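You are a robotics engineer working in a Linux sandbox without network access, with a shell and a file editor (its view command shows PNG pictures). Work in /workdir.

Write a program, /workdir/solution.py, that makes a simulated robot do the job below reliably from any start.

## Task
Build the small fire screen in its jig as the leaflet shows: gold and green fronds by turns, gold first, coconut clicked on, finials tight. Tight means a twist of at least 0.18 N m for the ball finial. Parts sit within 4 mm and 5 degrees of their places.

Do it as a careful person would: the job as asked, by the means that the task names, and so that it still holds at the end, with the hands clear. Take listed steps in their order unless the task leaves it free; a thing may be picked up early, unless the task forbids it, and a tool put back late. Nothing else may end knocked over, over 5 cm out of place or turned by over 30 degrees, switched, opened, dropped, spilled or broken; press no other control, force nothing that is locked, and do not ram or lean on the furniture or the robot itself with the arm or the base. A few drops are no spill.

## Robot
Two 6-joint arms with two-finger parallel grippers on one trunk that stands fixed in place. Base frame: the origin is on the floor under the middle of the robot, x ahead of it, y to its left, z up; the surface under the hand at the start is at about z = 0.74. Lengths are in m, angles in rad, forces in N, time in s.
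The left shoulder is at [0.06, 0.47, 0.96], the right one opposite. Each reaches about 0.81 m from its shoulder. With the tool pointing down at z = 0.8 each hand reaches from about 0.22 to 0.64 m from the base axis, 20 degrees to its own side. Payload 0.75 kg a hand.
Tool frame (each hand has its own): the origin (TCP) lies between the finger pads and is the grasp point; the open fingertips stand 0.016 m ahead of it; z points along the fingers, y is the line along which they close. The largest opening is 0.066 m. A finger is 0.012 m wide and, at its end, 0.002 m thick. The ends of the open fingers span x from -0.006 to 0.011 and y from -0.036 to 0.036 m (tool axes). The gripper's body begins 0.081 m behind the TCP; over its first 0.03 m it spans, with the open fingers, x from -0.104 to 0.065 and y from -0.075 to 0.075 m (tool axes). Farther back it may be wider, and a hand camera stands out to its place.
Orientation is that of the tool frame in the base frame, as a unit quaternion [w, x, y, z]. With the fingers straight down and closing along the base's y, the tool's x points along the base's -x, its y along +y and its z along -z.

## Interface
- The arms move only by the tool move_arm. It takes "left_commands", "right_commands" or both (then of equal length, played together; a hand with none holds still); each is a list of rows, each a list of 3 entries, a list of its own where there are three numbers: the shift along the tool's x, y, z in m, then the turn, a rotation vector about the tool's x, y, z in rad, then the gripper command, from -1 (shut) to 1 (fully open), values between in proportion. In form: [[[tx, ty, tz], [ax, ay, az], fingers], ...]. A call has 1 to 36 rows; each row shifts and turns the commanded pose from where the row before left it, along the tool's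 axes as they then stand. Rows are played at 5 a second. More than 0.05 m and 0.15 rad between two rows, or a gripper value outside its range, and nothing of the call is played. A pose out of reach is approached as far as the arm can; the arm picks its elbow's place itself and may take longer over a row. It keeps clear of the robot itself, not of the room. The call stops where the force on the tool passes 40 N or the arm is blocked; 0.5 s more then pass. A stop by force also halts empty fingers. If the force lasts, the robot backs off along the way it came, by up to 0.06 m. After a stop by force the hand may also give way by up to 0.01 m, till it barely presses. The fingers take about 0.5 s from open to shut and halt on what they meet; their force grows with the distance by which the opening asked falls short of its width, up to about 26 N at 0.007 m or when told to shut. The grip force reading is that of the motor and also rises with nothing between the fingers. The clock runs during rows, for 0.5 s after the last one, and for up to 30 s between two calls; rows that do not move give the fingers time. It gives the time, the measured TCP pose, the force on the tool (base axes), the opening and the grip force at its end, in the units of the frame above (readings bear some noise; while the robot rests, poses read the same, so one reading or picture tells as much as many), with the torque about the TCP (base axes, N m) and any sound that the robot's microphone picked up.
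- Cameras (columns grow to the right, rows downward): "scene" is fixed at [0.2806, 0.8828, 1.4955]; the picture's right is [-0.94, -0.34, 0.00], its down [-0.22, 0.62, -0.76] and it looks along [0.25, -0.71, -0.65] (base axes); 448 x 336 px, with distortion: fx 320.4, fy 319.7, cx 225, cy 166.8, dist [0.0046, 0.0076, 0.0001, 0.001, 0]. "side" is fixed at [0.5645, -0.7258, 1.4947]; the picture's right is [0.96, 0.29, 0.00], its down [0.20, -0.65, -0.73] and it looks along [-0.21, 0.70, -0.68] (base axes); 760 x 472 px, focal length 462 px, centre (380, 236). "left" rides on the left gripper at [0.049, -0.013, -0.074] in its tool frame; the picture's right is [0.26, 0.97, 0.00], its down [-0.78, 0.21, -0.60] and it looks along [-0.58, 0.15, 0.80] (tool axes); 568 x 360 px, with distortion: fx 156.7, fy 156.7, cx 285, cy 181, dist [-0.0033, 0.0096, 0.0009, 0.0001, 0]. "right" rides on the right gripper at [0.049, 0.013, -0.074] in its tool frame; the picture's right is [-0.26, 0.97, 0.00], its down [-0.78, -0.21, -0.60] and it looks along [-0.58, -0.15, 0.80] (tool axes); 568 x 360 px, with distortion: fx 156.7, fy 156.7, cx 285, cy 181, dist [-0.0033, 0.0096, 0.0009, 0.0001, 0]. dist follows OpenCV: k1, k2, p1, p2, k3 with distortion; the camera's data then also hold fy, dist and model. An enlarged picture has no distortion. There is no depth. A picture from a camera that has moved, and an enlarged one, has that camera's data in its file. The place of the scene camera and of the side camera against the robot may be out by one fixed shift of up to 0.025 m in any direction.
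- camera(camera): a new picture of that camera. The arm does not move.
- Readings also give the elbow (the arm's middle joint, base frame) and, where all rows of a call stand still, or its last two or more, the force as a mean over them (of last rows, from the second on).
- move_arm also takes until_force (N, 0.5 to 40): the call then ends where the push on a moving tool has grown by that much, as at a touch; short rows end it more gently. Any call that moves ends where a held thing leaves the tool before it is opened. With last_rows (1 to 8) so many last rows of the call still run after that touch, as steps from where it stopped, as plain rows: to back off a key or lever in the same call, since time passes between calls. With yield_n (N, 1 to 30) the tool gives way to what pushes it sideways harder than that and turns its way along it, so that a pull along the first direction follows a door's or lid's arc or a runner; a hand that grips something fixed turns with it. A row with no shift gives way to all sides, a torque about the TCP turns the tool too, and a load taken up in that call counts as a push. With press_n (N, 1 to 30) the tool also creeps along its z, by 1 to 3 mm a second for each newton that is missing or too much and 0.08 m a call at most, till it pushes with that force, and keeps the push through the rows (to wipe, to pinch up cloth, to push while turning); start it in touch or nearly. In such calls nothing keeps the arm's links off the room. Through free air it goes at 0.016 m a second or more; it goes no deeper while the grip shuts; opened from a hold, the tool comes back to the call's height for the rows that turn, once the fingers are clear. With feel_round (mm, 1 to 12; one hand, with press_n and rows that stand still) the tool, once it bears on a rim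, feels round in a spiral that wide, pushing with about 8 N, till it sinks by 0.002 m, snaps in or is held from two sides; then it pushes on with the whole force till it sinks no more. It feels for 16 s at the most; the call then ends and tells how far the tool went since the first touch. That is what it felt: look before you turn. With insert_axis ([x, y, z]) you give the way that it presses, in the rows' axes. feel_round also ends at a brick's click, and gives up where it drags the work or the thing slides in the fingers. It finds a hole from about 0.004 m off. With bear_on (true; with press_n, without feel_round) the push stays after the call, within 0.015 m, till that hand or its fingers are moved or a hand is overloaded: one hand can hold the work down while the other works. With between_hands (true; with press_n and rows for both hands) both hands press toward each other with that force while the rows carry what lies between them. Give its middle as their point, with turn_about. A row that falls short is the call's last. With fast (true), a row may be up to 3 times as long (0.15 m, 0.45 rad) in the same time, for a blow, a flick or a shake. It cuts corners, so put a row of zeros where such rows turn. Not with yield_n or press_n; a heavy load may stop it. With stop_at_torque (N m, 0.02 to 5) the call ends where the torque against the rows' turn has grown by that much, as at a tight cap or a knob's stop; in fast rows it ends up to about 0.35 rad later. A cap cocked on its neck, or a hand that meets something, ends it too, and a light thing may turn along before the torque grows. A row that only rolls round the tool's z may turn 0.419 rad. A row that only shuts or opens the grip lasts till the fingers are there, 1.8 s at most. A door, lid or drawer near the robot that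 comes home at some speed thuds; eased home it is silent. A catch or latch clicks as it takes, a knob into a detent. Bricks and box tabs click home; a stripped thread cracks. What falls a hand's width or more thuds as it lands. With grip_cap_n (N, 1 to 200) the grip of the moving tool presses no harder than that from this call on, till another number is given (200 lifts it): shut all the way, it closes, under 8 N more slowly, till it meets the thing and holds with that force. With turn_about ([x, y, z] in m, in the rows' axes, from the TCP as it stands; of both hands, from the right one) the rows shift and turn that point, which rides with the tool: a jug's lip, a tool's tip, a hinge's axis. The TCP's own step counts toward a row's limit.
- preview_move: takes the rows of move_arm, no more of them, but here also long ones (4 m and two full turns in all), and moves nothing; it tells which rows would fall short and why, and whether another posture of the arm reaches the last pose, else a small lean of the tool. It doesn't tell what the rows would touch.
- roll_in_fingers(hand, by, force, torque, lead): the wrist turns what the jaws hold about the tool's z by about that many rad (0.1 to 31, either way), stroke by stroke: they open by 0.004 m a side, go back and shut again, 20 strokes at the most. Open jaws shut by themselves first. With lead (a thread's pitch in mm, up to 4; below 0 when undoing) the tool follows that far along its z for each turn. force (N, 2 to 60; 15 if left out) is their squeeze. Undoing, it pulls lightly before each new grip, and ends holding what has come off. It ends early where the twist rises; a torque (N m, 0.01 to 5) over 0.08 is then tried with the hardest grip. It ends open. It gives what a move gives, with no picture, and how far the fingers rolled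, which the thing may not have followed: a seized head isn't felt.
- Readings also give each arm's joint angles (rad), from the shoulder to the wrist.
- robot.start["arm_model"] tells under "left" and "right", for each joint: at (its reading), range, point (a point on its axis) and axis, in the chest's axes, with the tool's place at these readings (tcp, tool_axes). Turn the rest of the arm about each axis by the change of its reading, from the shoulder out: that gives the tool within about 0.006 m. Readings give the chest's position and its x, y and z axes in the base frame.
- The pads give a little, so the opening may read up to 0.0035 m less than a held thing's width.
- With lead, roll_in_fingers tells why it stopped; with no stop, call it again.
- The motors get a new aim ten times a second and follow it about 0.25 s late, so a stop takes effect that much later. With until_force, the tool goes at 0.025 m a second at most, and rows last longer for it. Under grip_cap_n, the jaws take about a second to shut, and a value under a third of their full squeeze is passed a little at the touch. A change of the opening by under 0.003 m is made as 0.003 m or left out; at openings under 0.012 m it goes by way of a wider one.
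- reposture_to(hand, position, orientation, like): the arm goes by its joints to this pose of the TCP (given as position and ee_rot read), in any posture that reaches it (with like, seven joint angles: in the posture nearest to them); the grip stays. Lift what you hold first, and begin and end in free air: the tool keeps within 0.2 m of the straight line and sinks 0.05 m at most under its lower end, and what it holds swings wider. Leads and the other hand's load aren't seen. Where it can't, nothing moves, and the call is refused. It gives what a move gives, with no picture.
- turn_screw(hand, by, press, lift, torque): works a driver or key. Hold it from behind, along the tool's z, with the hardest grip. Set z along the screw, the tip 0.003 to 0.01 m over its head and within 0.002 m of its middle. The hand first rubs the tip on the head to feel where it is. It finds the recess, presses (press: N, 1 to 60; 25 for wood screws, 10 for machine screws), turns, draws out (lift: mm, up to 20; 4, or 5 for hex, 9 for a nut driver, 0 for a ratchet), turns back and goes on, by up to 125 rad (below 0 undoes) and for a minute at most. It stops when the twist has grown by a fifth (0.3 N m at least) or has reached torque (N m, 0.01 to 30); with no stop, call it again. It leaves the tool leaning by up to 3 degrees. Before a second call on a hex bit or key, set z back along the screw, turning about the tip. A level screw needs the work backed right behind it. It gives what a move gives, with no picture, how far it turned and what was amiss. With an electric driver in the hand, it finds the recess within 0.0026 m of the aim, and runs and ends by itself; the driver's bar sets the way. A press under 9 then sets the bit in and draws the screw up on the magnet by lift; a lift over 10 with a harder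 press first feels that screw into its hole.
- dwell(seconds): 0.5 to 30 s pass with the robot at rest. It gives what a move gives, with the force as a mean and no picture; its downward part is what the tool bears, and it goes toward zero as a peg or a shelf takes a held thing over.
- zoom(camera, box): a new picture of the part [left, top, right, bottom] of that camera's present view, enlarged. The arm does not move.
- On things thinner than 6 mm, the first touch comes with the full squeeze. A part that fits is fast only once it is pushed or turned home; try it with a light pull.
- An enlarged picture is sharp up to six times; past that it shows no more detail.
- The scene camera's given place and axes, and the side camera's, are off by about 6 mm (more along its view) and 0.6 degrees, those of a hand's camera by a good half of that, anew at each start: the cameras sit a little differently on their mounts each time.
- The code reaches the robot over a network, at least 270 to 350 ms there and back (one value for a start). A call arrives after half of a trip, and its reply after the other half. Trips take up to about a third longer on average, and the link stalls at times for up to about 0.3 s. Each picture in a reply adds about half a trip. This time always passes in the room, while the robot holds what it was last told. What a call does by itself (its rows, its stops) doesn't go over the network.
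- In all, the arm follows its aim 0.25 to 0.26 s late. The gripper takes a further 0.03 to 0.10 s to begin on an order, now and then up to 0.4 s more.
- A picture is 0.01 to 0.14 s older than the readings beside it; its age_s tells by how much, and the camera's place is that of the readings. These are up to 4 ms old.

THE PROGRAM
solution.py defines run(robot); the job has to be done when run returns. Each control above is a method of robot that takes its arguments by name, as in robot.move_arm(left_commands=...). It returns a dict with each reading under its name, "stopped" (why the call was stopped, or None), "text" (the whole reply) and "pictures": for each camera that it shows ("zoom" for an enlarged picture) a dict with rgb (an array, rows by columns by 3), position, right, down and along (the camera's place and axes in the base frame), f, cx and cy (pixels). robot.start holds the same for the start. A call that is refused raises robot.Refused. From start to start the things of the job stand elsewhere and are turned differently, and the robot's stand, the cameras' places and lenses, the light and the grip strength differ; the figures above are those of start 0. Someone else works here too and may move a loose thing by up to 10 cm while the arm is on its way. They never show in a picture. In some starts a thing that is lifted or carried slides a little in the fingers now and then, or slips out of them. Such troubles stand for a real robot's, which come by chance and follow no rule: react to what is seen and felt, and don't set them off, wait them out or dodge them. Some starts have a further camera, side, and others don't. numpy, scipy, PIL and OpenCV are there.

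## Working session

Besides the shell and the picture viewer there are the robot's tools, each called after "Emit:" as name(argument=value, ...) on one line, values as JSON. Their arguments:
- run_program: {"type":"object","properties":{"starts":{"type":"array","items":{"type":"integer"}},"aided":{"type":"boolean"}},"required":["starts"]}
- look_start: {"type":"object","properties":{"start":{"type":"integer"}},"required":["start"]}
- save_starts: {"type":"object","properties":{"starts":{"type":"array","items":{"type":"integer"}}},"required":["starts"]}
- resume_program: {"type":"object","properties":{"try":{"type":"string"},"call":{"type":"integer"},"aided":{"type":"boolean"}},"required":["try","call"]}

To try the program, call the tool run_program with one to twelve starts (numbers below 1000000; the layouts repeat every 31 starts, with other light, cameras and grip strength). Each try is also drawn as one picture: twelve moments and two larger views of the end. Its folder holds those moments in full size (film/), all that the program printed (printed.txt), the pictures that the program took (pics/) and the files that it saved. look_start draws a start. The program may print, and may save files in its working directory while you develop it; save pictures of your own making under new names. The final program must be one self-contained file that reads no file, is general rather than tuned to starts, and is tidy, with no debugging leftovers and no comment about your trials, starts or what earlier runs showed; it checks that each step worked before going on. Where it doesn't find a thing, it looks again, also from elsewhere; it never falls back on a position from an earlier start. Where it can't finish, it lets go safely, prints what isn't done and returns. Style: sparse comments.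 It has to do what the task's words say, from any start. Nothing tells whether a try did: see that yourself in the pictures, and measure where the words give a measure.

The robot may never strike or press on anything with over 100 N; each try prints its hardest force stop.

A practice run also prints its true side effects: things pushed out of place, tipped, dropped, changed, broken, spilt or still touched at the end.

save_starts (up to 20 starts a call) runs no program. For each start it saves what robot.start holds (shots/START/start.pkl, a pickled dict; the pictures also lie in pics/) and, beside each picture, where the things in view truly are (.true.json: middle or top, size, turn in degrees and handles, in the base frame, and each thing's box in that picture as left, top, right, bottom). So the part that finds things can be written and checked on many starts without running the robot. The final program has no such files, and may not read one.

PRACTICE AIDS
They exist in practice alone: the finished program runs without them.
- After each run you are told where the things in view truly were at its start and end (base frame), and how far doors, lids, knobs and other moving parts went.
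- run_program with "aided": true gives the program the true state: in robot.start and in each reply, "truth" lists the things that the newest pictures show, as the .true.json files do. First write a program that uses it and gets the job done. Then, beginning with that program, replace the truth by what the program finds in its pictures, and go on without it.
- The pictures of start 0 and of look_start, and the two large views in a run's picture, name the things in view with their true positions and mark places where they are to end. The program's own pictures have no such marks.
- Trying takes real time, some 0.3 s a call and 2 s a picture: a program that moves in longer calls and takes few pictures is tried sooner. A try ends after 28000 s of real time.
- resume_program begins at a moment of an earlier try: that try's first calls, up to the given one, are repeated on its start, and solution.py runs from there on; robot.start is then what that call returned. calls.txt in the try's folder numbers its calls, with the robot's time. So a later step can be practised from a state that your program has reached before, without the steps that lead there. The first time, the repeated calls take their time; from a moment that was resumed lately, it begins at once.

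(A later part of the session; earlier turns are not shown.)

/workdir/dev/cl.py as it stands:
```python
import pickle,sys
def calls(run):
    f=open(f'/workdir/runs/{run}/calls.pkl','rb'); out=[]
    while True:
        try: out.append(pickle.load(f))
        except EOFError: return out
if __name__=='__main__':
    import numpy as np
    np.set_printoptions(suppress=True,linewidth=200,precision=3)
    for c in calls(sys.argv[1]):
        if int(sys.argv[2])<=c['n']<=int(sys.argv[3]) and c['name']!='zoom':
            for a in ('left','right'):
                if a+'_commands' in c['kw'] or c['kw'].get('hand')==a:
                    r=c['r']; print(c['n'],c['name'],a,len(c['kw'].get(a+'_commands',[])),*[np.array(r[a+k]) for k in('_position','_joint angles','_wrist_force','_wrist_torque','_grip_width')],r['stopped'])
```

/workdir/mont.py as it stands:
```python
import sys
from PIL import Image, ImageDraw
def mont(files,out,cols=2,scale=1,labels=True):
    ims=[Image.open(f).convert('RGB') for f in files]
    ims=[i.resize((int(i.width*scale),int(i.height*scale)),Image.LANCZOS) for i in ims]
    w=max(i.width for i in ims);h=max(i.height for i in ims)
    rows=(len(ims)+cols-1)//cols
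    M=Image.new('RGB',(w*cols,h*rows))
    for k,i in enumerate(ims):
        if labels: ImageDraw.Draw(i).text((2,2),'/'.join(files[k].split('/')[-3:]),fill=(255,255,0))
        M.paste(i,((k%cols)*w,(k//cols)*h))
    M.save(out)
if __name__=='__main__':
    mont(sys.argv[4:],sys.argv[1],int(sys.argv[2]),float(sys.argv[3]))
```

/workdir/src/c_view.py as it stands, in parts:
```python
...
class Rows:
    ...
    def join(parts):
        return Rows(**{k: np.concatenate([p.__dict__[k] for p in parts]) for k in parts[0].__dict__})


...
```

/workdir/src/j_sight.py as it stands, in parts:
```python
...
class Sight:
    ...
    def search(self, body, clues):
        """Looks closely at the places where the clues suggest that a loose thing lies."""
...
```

```bash
cd /workdir; rm -f v/*; ls runs/015_start51/look_06[5-8]* | xargs -n1 basename | tr '\n' ' '; python mont.py v/a.jpg 1 1 runs/015_start51/look_0652_*.jpg runs/015_start51/look_067[0-2]_*.jpg runs/015_start47/look_070[2-4]_*.jpg | tail -1; cat dev/tr.py
```

```text
look_0652_155.jpg look_0656_156.jpg look_0662_157.jpg look_0666_158.jpg look_0669_159.jpg look_0681_160.jpg look_0686_161.jpg "truth history: python tr.py RUN name [from to]"
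from cl import calls
import sys,numpy as np
last={}
for c in calls(sys.argv[1]):
    if len(sys.argv)>3 and not int(sys.argv[3])<=c['n']<=int(sys.argv[4]): continue
    for t in c['r'].get('truth') or []:
        if sys.argv[2] in t['name']:
            v=np.r_[np.array(t['centre'])*1e3,t['yaw']]; L=last.setdefault(t['name'],[])
            if not any(np.abs(v-w).max()<2.5 for w in L[-2:]): L.append(v); print(c['n'],t['name'][:13],v.round(1).tolist(),(np.array(t['size'])*1e3).round().astype(int).tolist() if 'size' in t else '')Traceback (most recent call last):
  File "/workdir/mont.py", line 14, in <module>
    mont(sys.argv[4:],sys.argv[1],int(sys.argv[2]),float(sys.argv[3]))
    ~~~~^^^^^^^^^^^^^^^^^^^^^^^^^^^^^^^^^^^^^^^^^^^^^^^^^^^^^^^^^^^^^^
  File "/workdir/mont.py", line 4, in mont
    ims=[Image.open(f).convert('RGB') for f in files]
         ~~~~~~~~~~^^^
    fp = builtins.open(filename, "rb")
FileNotFoundError: [Errno 2] No such file or directory: 'runs/015_start51/look_067[0-2]_*.jpg'
```

View /workdir/v/a.jpg

```text
The path /workdir/v/a.jpg does not exist. Please provide a valid path.
```

```bash
cd /workdir; python mont.py v/a.jpg 1 1 runs/015_start51/look_0652_*.jpg runs/015_start51/look_0669_*.jpg runs/015_start47/look_0698_*.jpg | tail -1; cat > dev/px.py <<'EOF'
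from cl import calls
import sys
o=[];last=None
for c in calls(sys.argv[1]):
    if int(sys.argv[3])<=c['n']<=int(sys.argv[4]):
        v=[round(t['centre'][0]*1e3) for t in c['r'].get('truth') or [] if sys.argv[2] in t['name']]+[t.get('tilt') for t in c['r'].get('truth') or [] if sys.argv[2] in t['name']]
        if v and v!=last: o.append(f"{c['n']}:{v}"); last=v
print(' '.join(o))
EOF
cd dev; python px.py 015_start51 panel 644 700;python px.py 015_start53 panel 628 700; python px.py 015_start47 panel 635 700; python px.py 015_start46 panel 805 930; python px.py 015_start47 "copper upright" 635 700
```

```text
644:[536, 1] 645:[537, 1] 649:[534, 1] 650:[533, 1] 683:[534, 1] 685:[533, 1]
628:[535, 1] 629:[536, 1] 630:[537, 1] 632:[537, 2] 635:[538, 2] 657:[539, 2] 658:[539, 3] 660:[539, 2] 667:[540, 3] 679:[539, 3]
635:[534, 1] 637:[534, 0] 641:[531, 2] 665:[530, 3] 668:[531, 2] 672:[529, 3] 683:[531, 2] 688:[530, 3] 689:[529, 3] 691:[528, 4] 694:[529, 3] 699:[528, 4]
805:[532, 1] 809:[533, 1] 836:[532, 1] 901:[533, 1] 902:[534, 1] 907:[535, 0] 911:[534, 1]
635:[533, 533, 1, 1] 662:[534, 534, 0, 0] 663:[534, 534, 1, 0] 664:[534, 534, 0, 0] 665:[533, 534, 1, 0] 668:[534, 534, 0, 0] 682:[534, 534, 1, 1] 683:[535, 535, 0, 0] 685:[534, 534, 0, 0] 688:[535, 535, 0, 0] 689:[534, 534, 1, 1] 690:[535, 535, 0, 0] 691:[535, 534, 0, 0] 695:[534, 535, 0, 0] 696:[535, 535, 0, 0] 699:[533, 533, 1, 1]
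```

View /workdir/v/a.jpg

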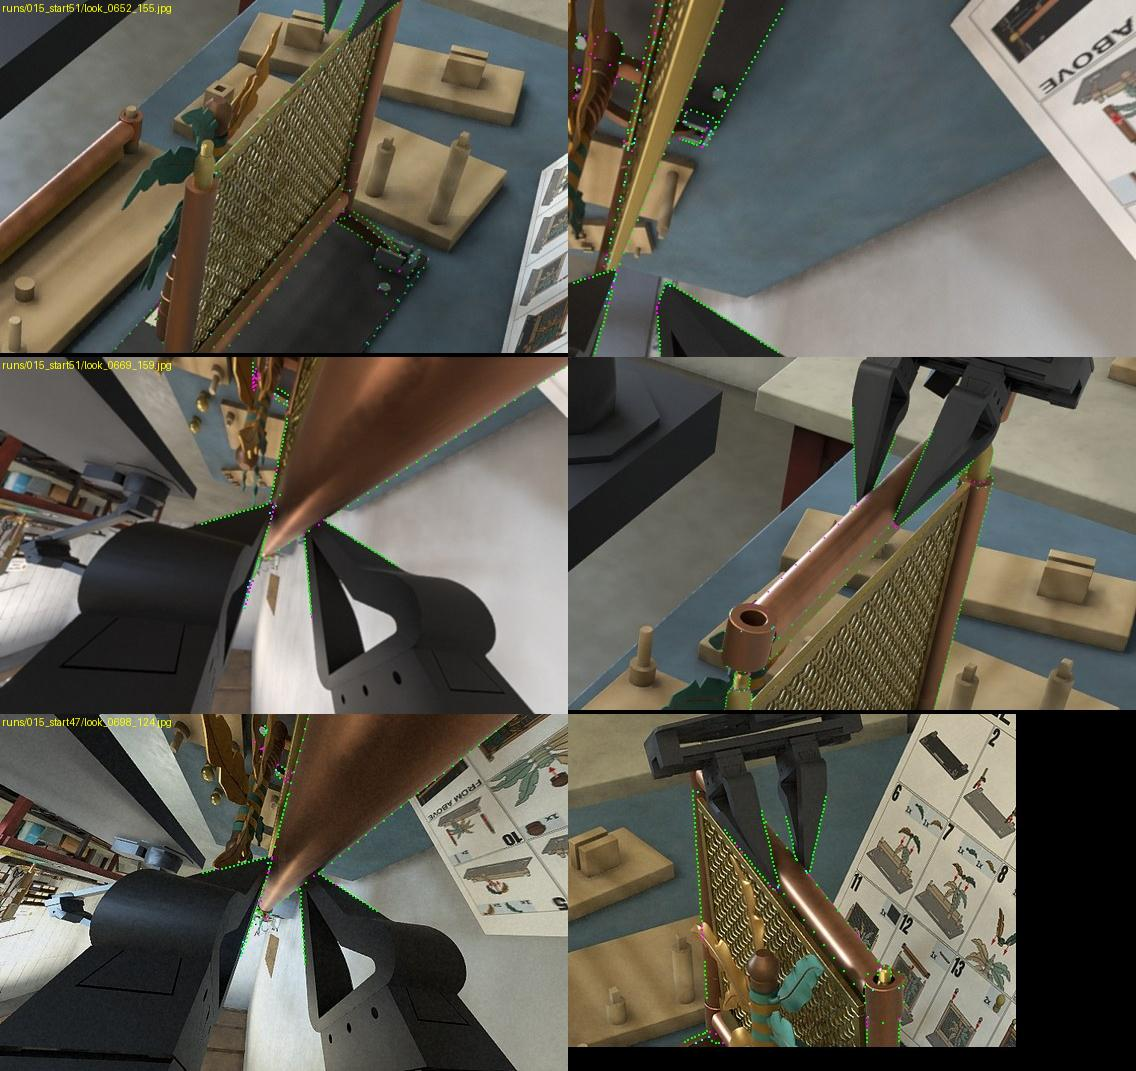

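```bash
cd /workdir; cat > dev/fs.py <<'EOF'
import re,sys
for run in sys.argv[1:]:
    print('\n==',run,end=''); on=False
    for l in open(f'/workdir/runs/{run}/log.txt'):
        n=l.split()[0][1:]
        if 'plan finial' in l: on=True; print('\n'+n,re.sub(r' at \[.*?\]| q4[^\']*','',l.split('finial')[1].strip())[:130],end=' | ')
        if not on: continue
        m=re.search(r'stroke (\d+) (\{.*\}) ([\d.]+) ([\d.]+) (-?[\d.]+) (\w+)',l)
        if m: print(f"{m[1] if m[1]!=last else ''}{'s' if '0.12' in m[2] else 't' if m[2]!='{}' else 'f'}{float(m[5])*100:.0f}{'!' if m[6]=='True' else ''}{'('+m[4]+'N)' if m[2]=='{}' else ''}",end=' '); last=m[1]
        elif 'misfit' in l: print('h'+'/'.join(f'{float(x):.1f}' for x in l.split('misfit [')[1].split(']')[0].split()[::2]),end=' ')
        elif 'TROUBLE' in l: print(n,l.split('TROUBLE')[1].strip()[-22:],end=' ')
        elif 'plan' in l: last=''
EOF
python dev/fs.py 015_start47 015_start51 015_start53 015_start46
```

```text
== 015_start47
703 [1.62] ['fit left tilt 22>22 lee 0.24 0.57'] | 
703 [1.12] ['fit left tilt 25>23 lee 0.35 0.58'] | h8.4/0.6 120s7 h8.1/0.7 s10 s1 s8 s4 h6.7/0.8 s9 s5 s9 s3 h5.2/0.3 s-8! h5.0/0.6 s-5! h5.1/0.5 s6 s6 h4.2/0.5 s2 s8 s6 s6 h2.5/0.6 s5 s-3! h2.6/0.4 s4 s-5! h2.2/0.7 36t6 t6 t-7! f8(33.1N) 
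857 [2.6] ['fit left tilt 49>47 lee 0.27 0.42'] | h7.5/0.9 78s8 h7.3/0.8 s7 s8 s3 s6 h6.2/0.3 s5 s6 s5 s7 h5.1/0.9 s7 s9 s15 s8 h4.0/0.8 s8 s6 s4 s4 h3.2/1.0 s8 s7 s11 s7 h2.1/0.5 s8 s6 s9 s10 h1.1/0.3 s10 s9 s12 s-41! h0.4/0.5 36t49 t49 t46 f51(33.0N) 1036 not tight 
== 015_start51
691 [2.99] ['fit left tilt 23>24 lee 0.09 0.51'] | 
691 [5.62] ['fit left tilt 47>48 lee 0.09 0.66'] | h7.3/1.0 120s10 h6.9/0.7 s-7! h7.1/0.8 s7 s4 s3 h6.1/0.9 s7 s-3! h6.0/1.0 s4 s6 h5.3/1.2 s6 s9 s3 s5 h4.1/1.1 s5 s-4! h3.8/0.8 s-3! h3.6/1.0 s6 h3.1/0.9 s-7! h3.0/1.1 s4 s6 s7 h2.3/1.1 s8 s-5! h1.7/1.1 36t6 t9 t5 f3(33.1N) 862 not tight 
862 [2.31] ['fit right tilt 47>49 lee 0.38 0.43'] | h6.9/0.4 84s9 h7.1/1.3 s1 s13 s13 s12 h6.0/1.5 s10 s11 s-11! h5.1/1.2 s8 h5.0/1.1 s10 s9 s12 s13 h3.9/0.8 s8 s11 s12 s10 h2.9/0.9 s9 s-4! h2.2/1.6 36t5 t8 t6 f4(33.0N) 1005 not tight 
== 015_start53
687 [ inf 4.16] ['lay down right tilt 10>12 lee 0.66 0.53', 'fit left tilt 24>24 lee 0.41 0.44'] | 
687 [ inf 4.12] ['lay down right tilt 13>12 lee 0.54 0.55', 'fit left tilt 24>24 lee 0.44 0.44'] | 
706 [ inf 4.18] ['lay down right tilt 10>13 lee 0.60 0.43', 'fit left tilt 24>25 lee 0.47 0.44'] | 
706 [1.1] ['fit left tilt 24>25 lee 0.42 0.44'] | h7.2/2.0 120s7 h5.0/0.8 732 ot run down its thread 
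732 [inf inf] [] | 
732 [1.47] ['fit left tilt 96>97 lee 0.71 0.78'] | h6.0/1.6 78s8 h4.9/1.3 s9 s9 s11 s12 h4.0/1.3 s8 s8 s8 s14 h3.2/1.3 s8 s8 s10 s12 h2.2/1.3 s9 s12 s11 s8 h0.7/1.2 s10 s11 s9 s9 h-0.0/1.2 s11 s9 s6 s10 h-1.4/1.3 s9 s11 s9 s42 h-2.6/1.5 s-33! h-2.6/1.4 36t22 t37 t40 f29(32.9N) 925 not tight 
925 [1.92] ['fit right tilt 34>37 lee 0.61 0.39'] | h8.2/1.3 78s9 h8.1/0.3 84s9 s11 s6 s9 h7.0/0.5 s9 s8 s10 s8 h5.9/0.6 s9 s12 s1! h5.0/0.3 s0! h4.8/0.6 s9 s2 s7 s9 h3.8/0.4 s10 s2 s10 s8 h2.7/0.6 s10 s10 s7 s6 h1.4/0.6 s9 s-37! h1.1/0.6 36t37 t-34! f37(33.5N) 
== 015_start46
975 [ inf 4.07] ['lay down right tilt 24>22 lee 0.68 0.47', 'fit left tilt 26>26 lee 0.29 0.45'] | 
975 [inf 4.5] ['lay down right tilt 2>2 lee 0.54 0.45', 'fit left tilt 25>26 lee 0.41 0.45'] | 983 the finial slipped out 
990 [ inf 4.24] ['lay down right tilt 12>11 lee 0.50 0.51', 'fit left tilt 26>26 lee 0.39 0.45'] | 
990 [ inf 4.35] ['lay down right tilt 13>11 lee 0.39 0.38', 'fit left tilt 26>26 lee 0.51 0.45'] | 
1009 [1.24] ['fit left tilt 27>26 lee 0.33 0.44'] | 
1009 [ inf 4.42] ['lay down right tilt 13>11 lee 0.38 0.57', 'fit left tilt 26>26 lee 0.32 0.45'] | 1022 the finial slipped out 
1030 [2.2] ['fit left tilt 50>38 lee 0.37 0.61'] | 
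1030 [ inf 4.55] ['lay down right tilt 13>11 lee 0.39 0.49', 'fit left tilt 38>38 lee 0.44 0.61'] | h7.2/0.2 120s7 h6.8/0.6 s11 s11 s8 s5 h5.6/0.7 s7 s9 s9 s12 h4.8/0.9 s8 s7 s7 s8 h3.4/0.4 s7 s8 s9 s8 h2.4/0.4 s7 s5 s5 s5 h1.4/0.4 s8 s6 s8 s6 h0.3/0.3 s10 s2 s11 s3 h0.4/0.2 s4 1192 ot run down its thread 
1201 [1.4] ['fit left tilt 27>27 lee 0.46 0.46'] | h0.4/0.4 54s3 h1.2/0.4 120s6 s6 s-2 s6 h0.8/0.1 s-17! h0.6/0.3 36t19 t17 t-12! f38(27.1N) 
1254 [2.07] ['fit right tilt 47>48 lee 0.41 0.47'] | h7.0/0.4 108s6 h6.7/0.3 s11 s6 s8 s12 h5.4/0.6 s5 s11 s9 s11 h3.9/1.0 s10 s10 s12 s7 h2.6/0.6 s11 s6 s9 s11 h1.5/0.9 s14 s10 s13 s24 h0.1/0.6 s-14! h0.1/0.1 36t39 t31 t31 f35(27.2N) 1402 not tight 
```

```bash
cd /workdir; ./ls_ 015_start49 145 205 125 | grep -v "level\|lean" | head -24; python dev/tr.py 015_start49 trunk 0 205 | cut -c1-50; ./lr 015_start46 140 160 120 | grep -v "look\|-- call"; python dev/tr.py 015_start46 "plain" 0 830 | cut -c1-50
```

```text
145 look trunk [rls] [-2.1 -0.8 -5.9] [-4.1 -2.6 -0.7] trunk:0.43 gold rack:0.75
145 look trunk [rls] [-0. -1.2 2.1] [10.2 -11.4 -6.8] trunk:0.91 gold rack:0.82
149 look trunk [rd] [-1.6 -3.6 -0.7] [0. -2.6 1.7] trunk:0.11 rail rack:1.00
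151 look trunk [rdsl] [0.4 -1.2 1.2] [5.3 0.1 1.7] trunk:0.12 rail rack:0.97
151 look trunk [rdsl] [0.1 -3.4 -0.3] [11.8 -2.3 4.8] trunk:0.09 rail rack:0.94
151 look trunk [rdsl] [2.7 4.3 6.] [-10. -23.1 12.2] trunk:0.43 rail rack:0.97
151 look trunk [rdsl] [3.5 -6.8 -0.2] [15.9 -6.9 -9.] trunk:0.09 rail rack:0.94
151 look trunk [rdsl] [-1.1 -4. -1.2] [-3.6 -17.5 26.4] trunk:0.89 rail rack:1.00
151 TROUBLE the trunk has moved
154 review green rack
161 find green rack [([0.89, 8997.3]), ([0.89, 9010.03])] [(2.1, [521, -134, 740]), (-inf, [521, -134, 740])]
162 plan trunk [6.39 inf] ['hand over left at [4, -2, 5] tilt 44>26 1.2 1.4', 'fit right at [0, 17, 60] tilt 103>58 0.9 0.6']
166 look trunk [rd] [4.4 0.7 -2.7] [-1.5 1.6 2.5] trunk:0.11 rail rack:1.00
168 look trunk [rdsl] [0.6 -1.3 -4.] [-0.4 0.9 4.8] trunk:0.12 rail rack:0.92
168 look trunk [rdsl] [-6. -6. -13.3] [-4.6 -13.8 -11.8] trunk:0.24 rail rack:0.89
168 look trunk [rdsl] [3.7 3.4 7.6] [2.9 -24.2 1.3] trunk:0.27 rail rack:0.94
168 look trunk [rdsl] [5.4 0.7 -3.5] [6.7 11.8 10.] trunk:0.12 rail rack:0.94
168 look trunk [rdsl] [-0.3 -0.2 -0.3] [16.2 -44. 18.] trunk:0.87 rail rack:0.95
168 TROUBLE the trunk has moved
169 plan trunk [6.44 inf] ['hand over left at [6, -2, 1] tilt 26>101 1.4 1.5', 'fit right at [0, 17, 60] tilt 108>73 1.1 0.8'
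173 look trunk [lr] [-0.4 -0.8 1.1] [0.6 2.2 1.3] trunk:0.09/1544
175 look trunk [lrsd] [4.9 2.5 0.7] [2.5 -1.3 0.9] trunk:0.06 jig:0.86
175 look trunk [lrsd] [2.4 1. 1.2] [-2.3 6.7 17.9] trunk:0.92 jig:0.80
175 TROUBLE the trunk has moved
0 palm trunk [408.0, 500.0, 769.0, -45.0] [52, 22,
142 palm trunk [404.0, 507.0, 781.0, -53.0] [52, 2
146 palm trunk [413.0, -42.0, 1161.0, -134.0] [52,
147 palm trunk [412.0, -43.0, 1167.0, -135.0] [52,
153 palm trunk [230.0, 306.0, 1034.0, 30.0] [52, 2
162 palm trunk [229.0, 306.0, 1031.0, 30.0] [52, 2
163 palm trunk [377.0, 134.0, 1064.0, -87.0] [52, 
170 palm trunk [344.0, 91.0, 1145.0, 26.0] [52, 22
177 palm trunk [244.0, 54.0, 1125.0, -109.0] [52, 
178 palm trunk [244.0, 54.0, 1129.0, -109.0] [52, 
184 palm trunk [258.0, 11.0, 888.0, 66.0] [52, 22,
185 palm trunk [236.0, -140.0, 1039.0, 142.0] [52,
186 palm trunk [256.0, -136.0, 1046.0, 140.0] [52,
190 palm trunk [304.0, -4.0, 919.0, 1.0] [52, 22, 
191 palm trunk [421.0, 63.0, 988.0, -103.0] [52, 2
198 palm trunk [321.0, -9.0, 1131.0, -109.0] [52, 
140 grip socketed rail 21.0 21.8
141 glide 2 [-3. -1. -3.7] [-0.1 0.9 1.] [-0.3 -1.6 -9.1] [-0.16 0.26 0.09] 
145 lean 1.5 True [-0.64 0.82 0.88 -0.28 1.14 -2.14]
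146 travel left 2 8 [-19. -19.7 -8.1] [-0.3 1.5 0.6] [-0.68 0.83 0.89 -0.29 1.13 -2.19]
150 lean 1.5 True [-0.63 1.18 0.2 -0.27 1.86 -2.01]
150 lean 1.5 True [-0.63 1.18 0.2 -0.27 1.85 -2.01]
150 TROUBLE the left arm cannot follow a straight line
151 plan socketed rail [inf 27.55] ['hand over left at [1, -5, 38] tilt 23>76 lee 0.29 0.53 q4 1.1 0.9', 'keep right at 
152 STOP move_arm stopped in row 10 (left hand): the arm was blocked; the coanded pose is now the measured one
152 TROUBLE a move was stopped: stopped in row 10 (left hand): the arm was blocked; the coanded pose is now the measured
152 plan socketed rail [inf 27.44] ['hand over left at [1, -5, 38] tilt 38>65 lee 0.39 0.53 q4 1.0 1.1', 'keep right at 
153 travel left 2 14 [8.1 1.3 -14.9] [1.7 2. 1.2] [-0.61 0.63 1.26 -1.2 1.11 0.22]
155 travel right 2 38 [2. 0.7 2.2] [-0.3 -0.5 0.3] [0.44 0.72 1.56 1.78 1.38 2.48]
159 TROUBLE the socketed rail has moved
0 plain copper  [304.0, 62.0, 782.0, -91.0] [345, 
146 plain copper  [354.0, 45.0, 785.0, -101.0] [34
152 plain copper  [390.0, 36.0, 792.0, -123.0] [34
153 plain copper  [404.0, 33.0, 793.0, -129.0] [34
512 plain copper  [386.0, 68.0, 789.0, -135.0] [34
515 plain copper  [384.0, 73.0, 789.0, -137.0] [34
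516 plain copper  [380.0, 74.0, 789.0, -137.0] [34
536 plain copper  [388.0, 49.0, 789.0, -135.0] [34
```

```bash
cd /workdir; for f in runs/0{08,09,10,11,15}*/log.txt; do grep -B4 "TROUBLE.*slipped" $f | grep -o "^\[[0-9]*\|\] grip [a-z]*\|\] look\|\] travel\|glide\|row [0-9]*\|the [a-z ]* slipped" | tr -d '[]' | tr '\n' ' ' | sed "s|^\(.\)|${f:5:11}: \1|; s/slipped /\n/g" | cut -c1-150; done; ./ls_ 015_start46 133 145 150 | grep "plan\|look" | tail -4; python dev/tr.py 015_start47 trunk 200 216 | cut -c1-50;  python dev/tr.py 015_start46 plain 840 860 | cut -c1-50; grep -ho "heard: .*" runs/015*/calls.txt runs/015*/log.txt | sort | uniq -c
```

```text
011_start44: 84  grip foot 85 glide 87  look 88 row 12 88 the foot 
011_start46: 137  grip socketed 138 glide 140  look 141 row 6 141 the socketed rail 
237  grip drooping 238 glide 240  look 241 row 12 241 the drooping gold frond 
319  grip drooping 320 glide 322  look 323 row 14 323 the drooping green frond 
011_start47: 152  look 153 glide 154  grip trunk 155 row 5 155 the trunk 
273 glide 274  grip arching 275 glide 277  look 278 the arching gold frond 
015_start45: 263  look 264 glide 265  grip arching 266 row 6 266 the arching gold frond 
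015_start46: 853  look 854 glide 855  grip plain 856 row 5 856 the plain rail 
980 glide 981 glide 982  grip finial 983 row 5 983 the finial 
1018  grip finial 1019 glide 1021  look 1022 row 7 1022 the finial 
015_start47: 209  grip trunk 210 glide 212  look 213 row 4 213 the trunk 
015_start48: 355  look 356 glide 357  grip arching 358 row 7 358 the arching green frond 
015_start50: 547  look 547 547 548 row 13 548 the coconut 
138 look socketed rail [lr] [0.1 -0.1 0.6] [0.3 0.5 0.] socketed :0.92 rail rack:0.95
143 look socketed rail [rl] [-1.5 1.6 -5.7] [2.1 -0.6 -1.8] socketed :0.26 rail rack:0.25
145 look socketed rail [rlds] [2. 2.3 -2.9] [4.1 5.2 -1.] socketed :0.23 rail rack:0.58
145 look socketed rail [rlds] [4.2 0.8 -25.8] [-3.9 -8.2 -0.9] socketed :0.81 rail rack:0.84
200 palm trunk [387.0, 766.0, 750.0, 125.0] [52, 2
210 palm trunk [387.0, 765.0, 779.0, 125.0] [52, 2
213 palm trunk [383.0, 764.0, 750.0, 121.0] [52, 2
840 plain copper  [388.0, 49.0, 789.0, -135.0] [34
      5 heard: snap
      2 heard: thud
      1 heard: thud, thud
      1 heard: thud, thud, thud
```

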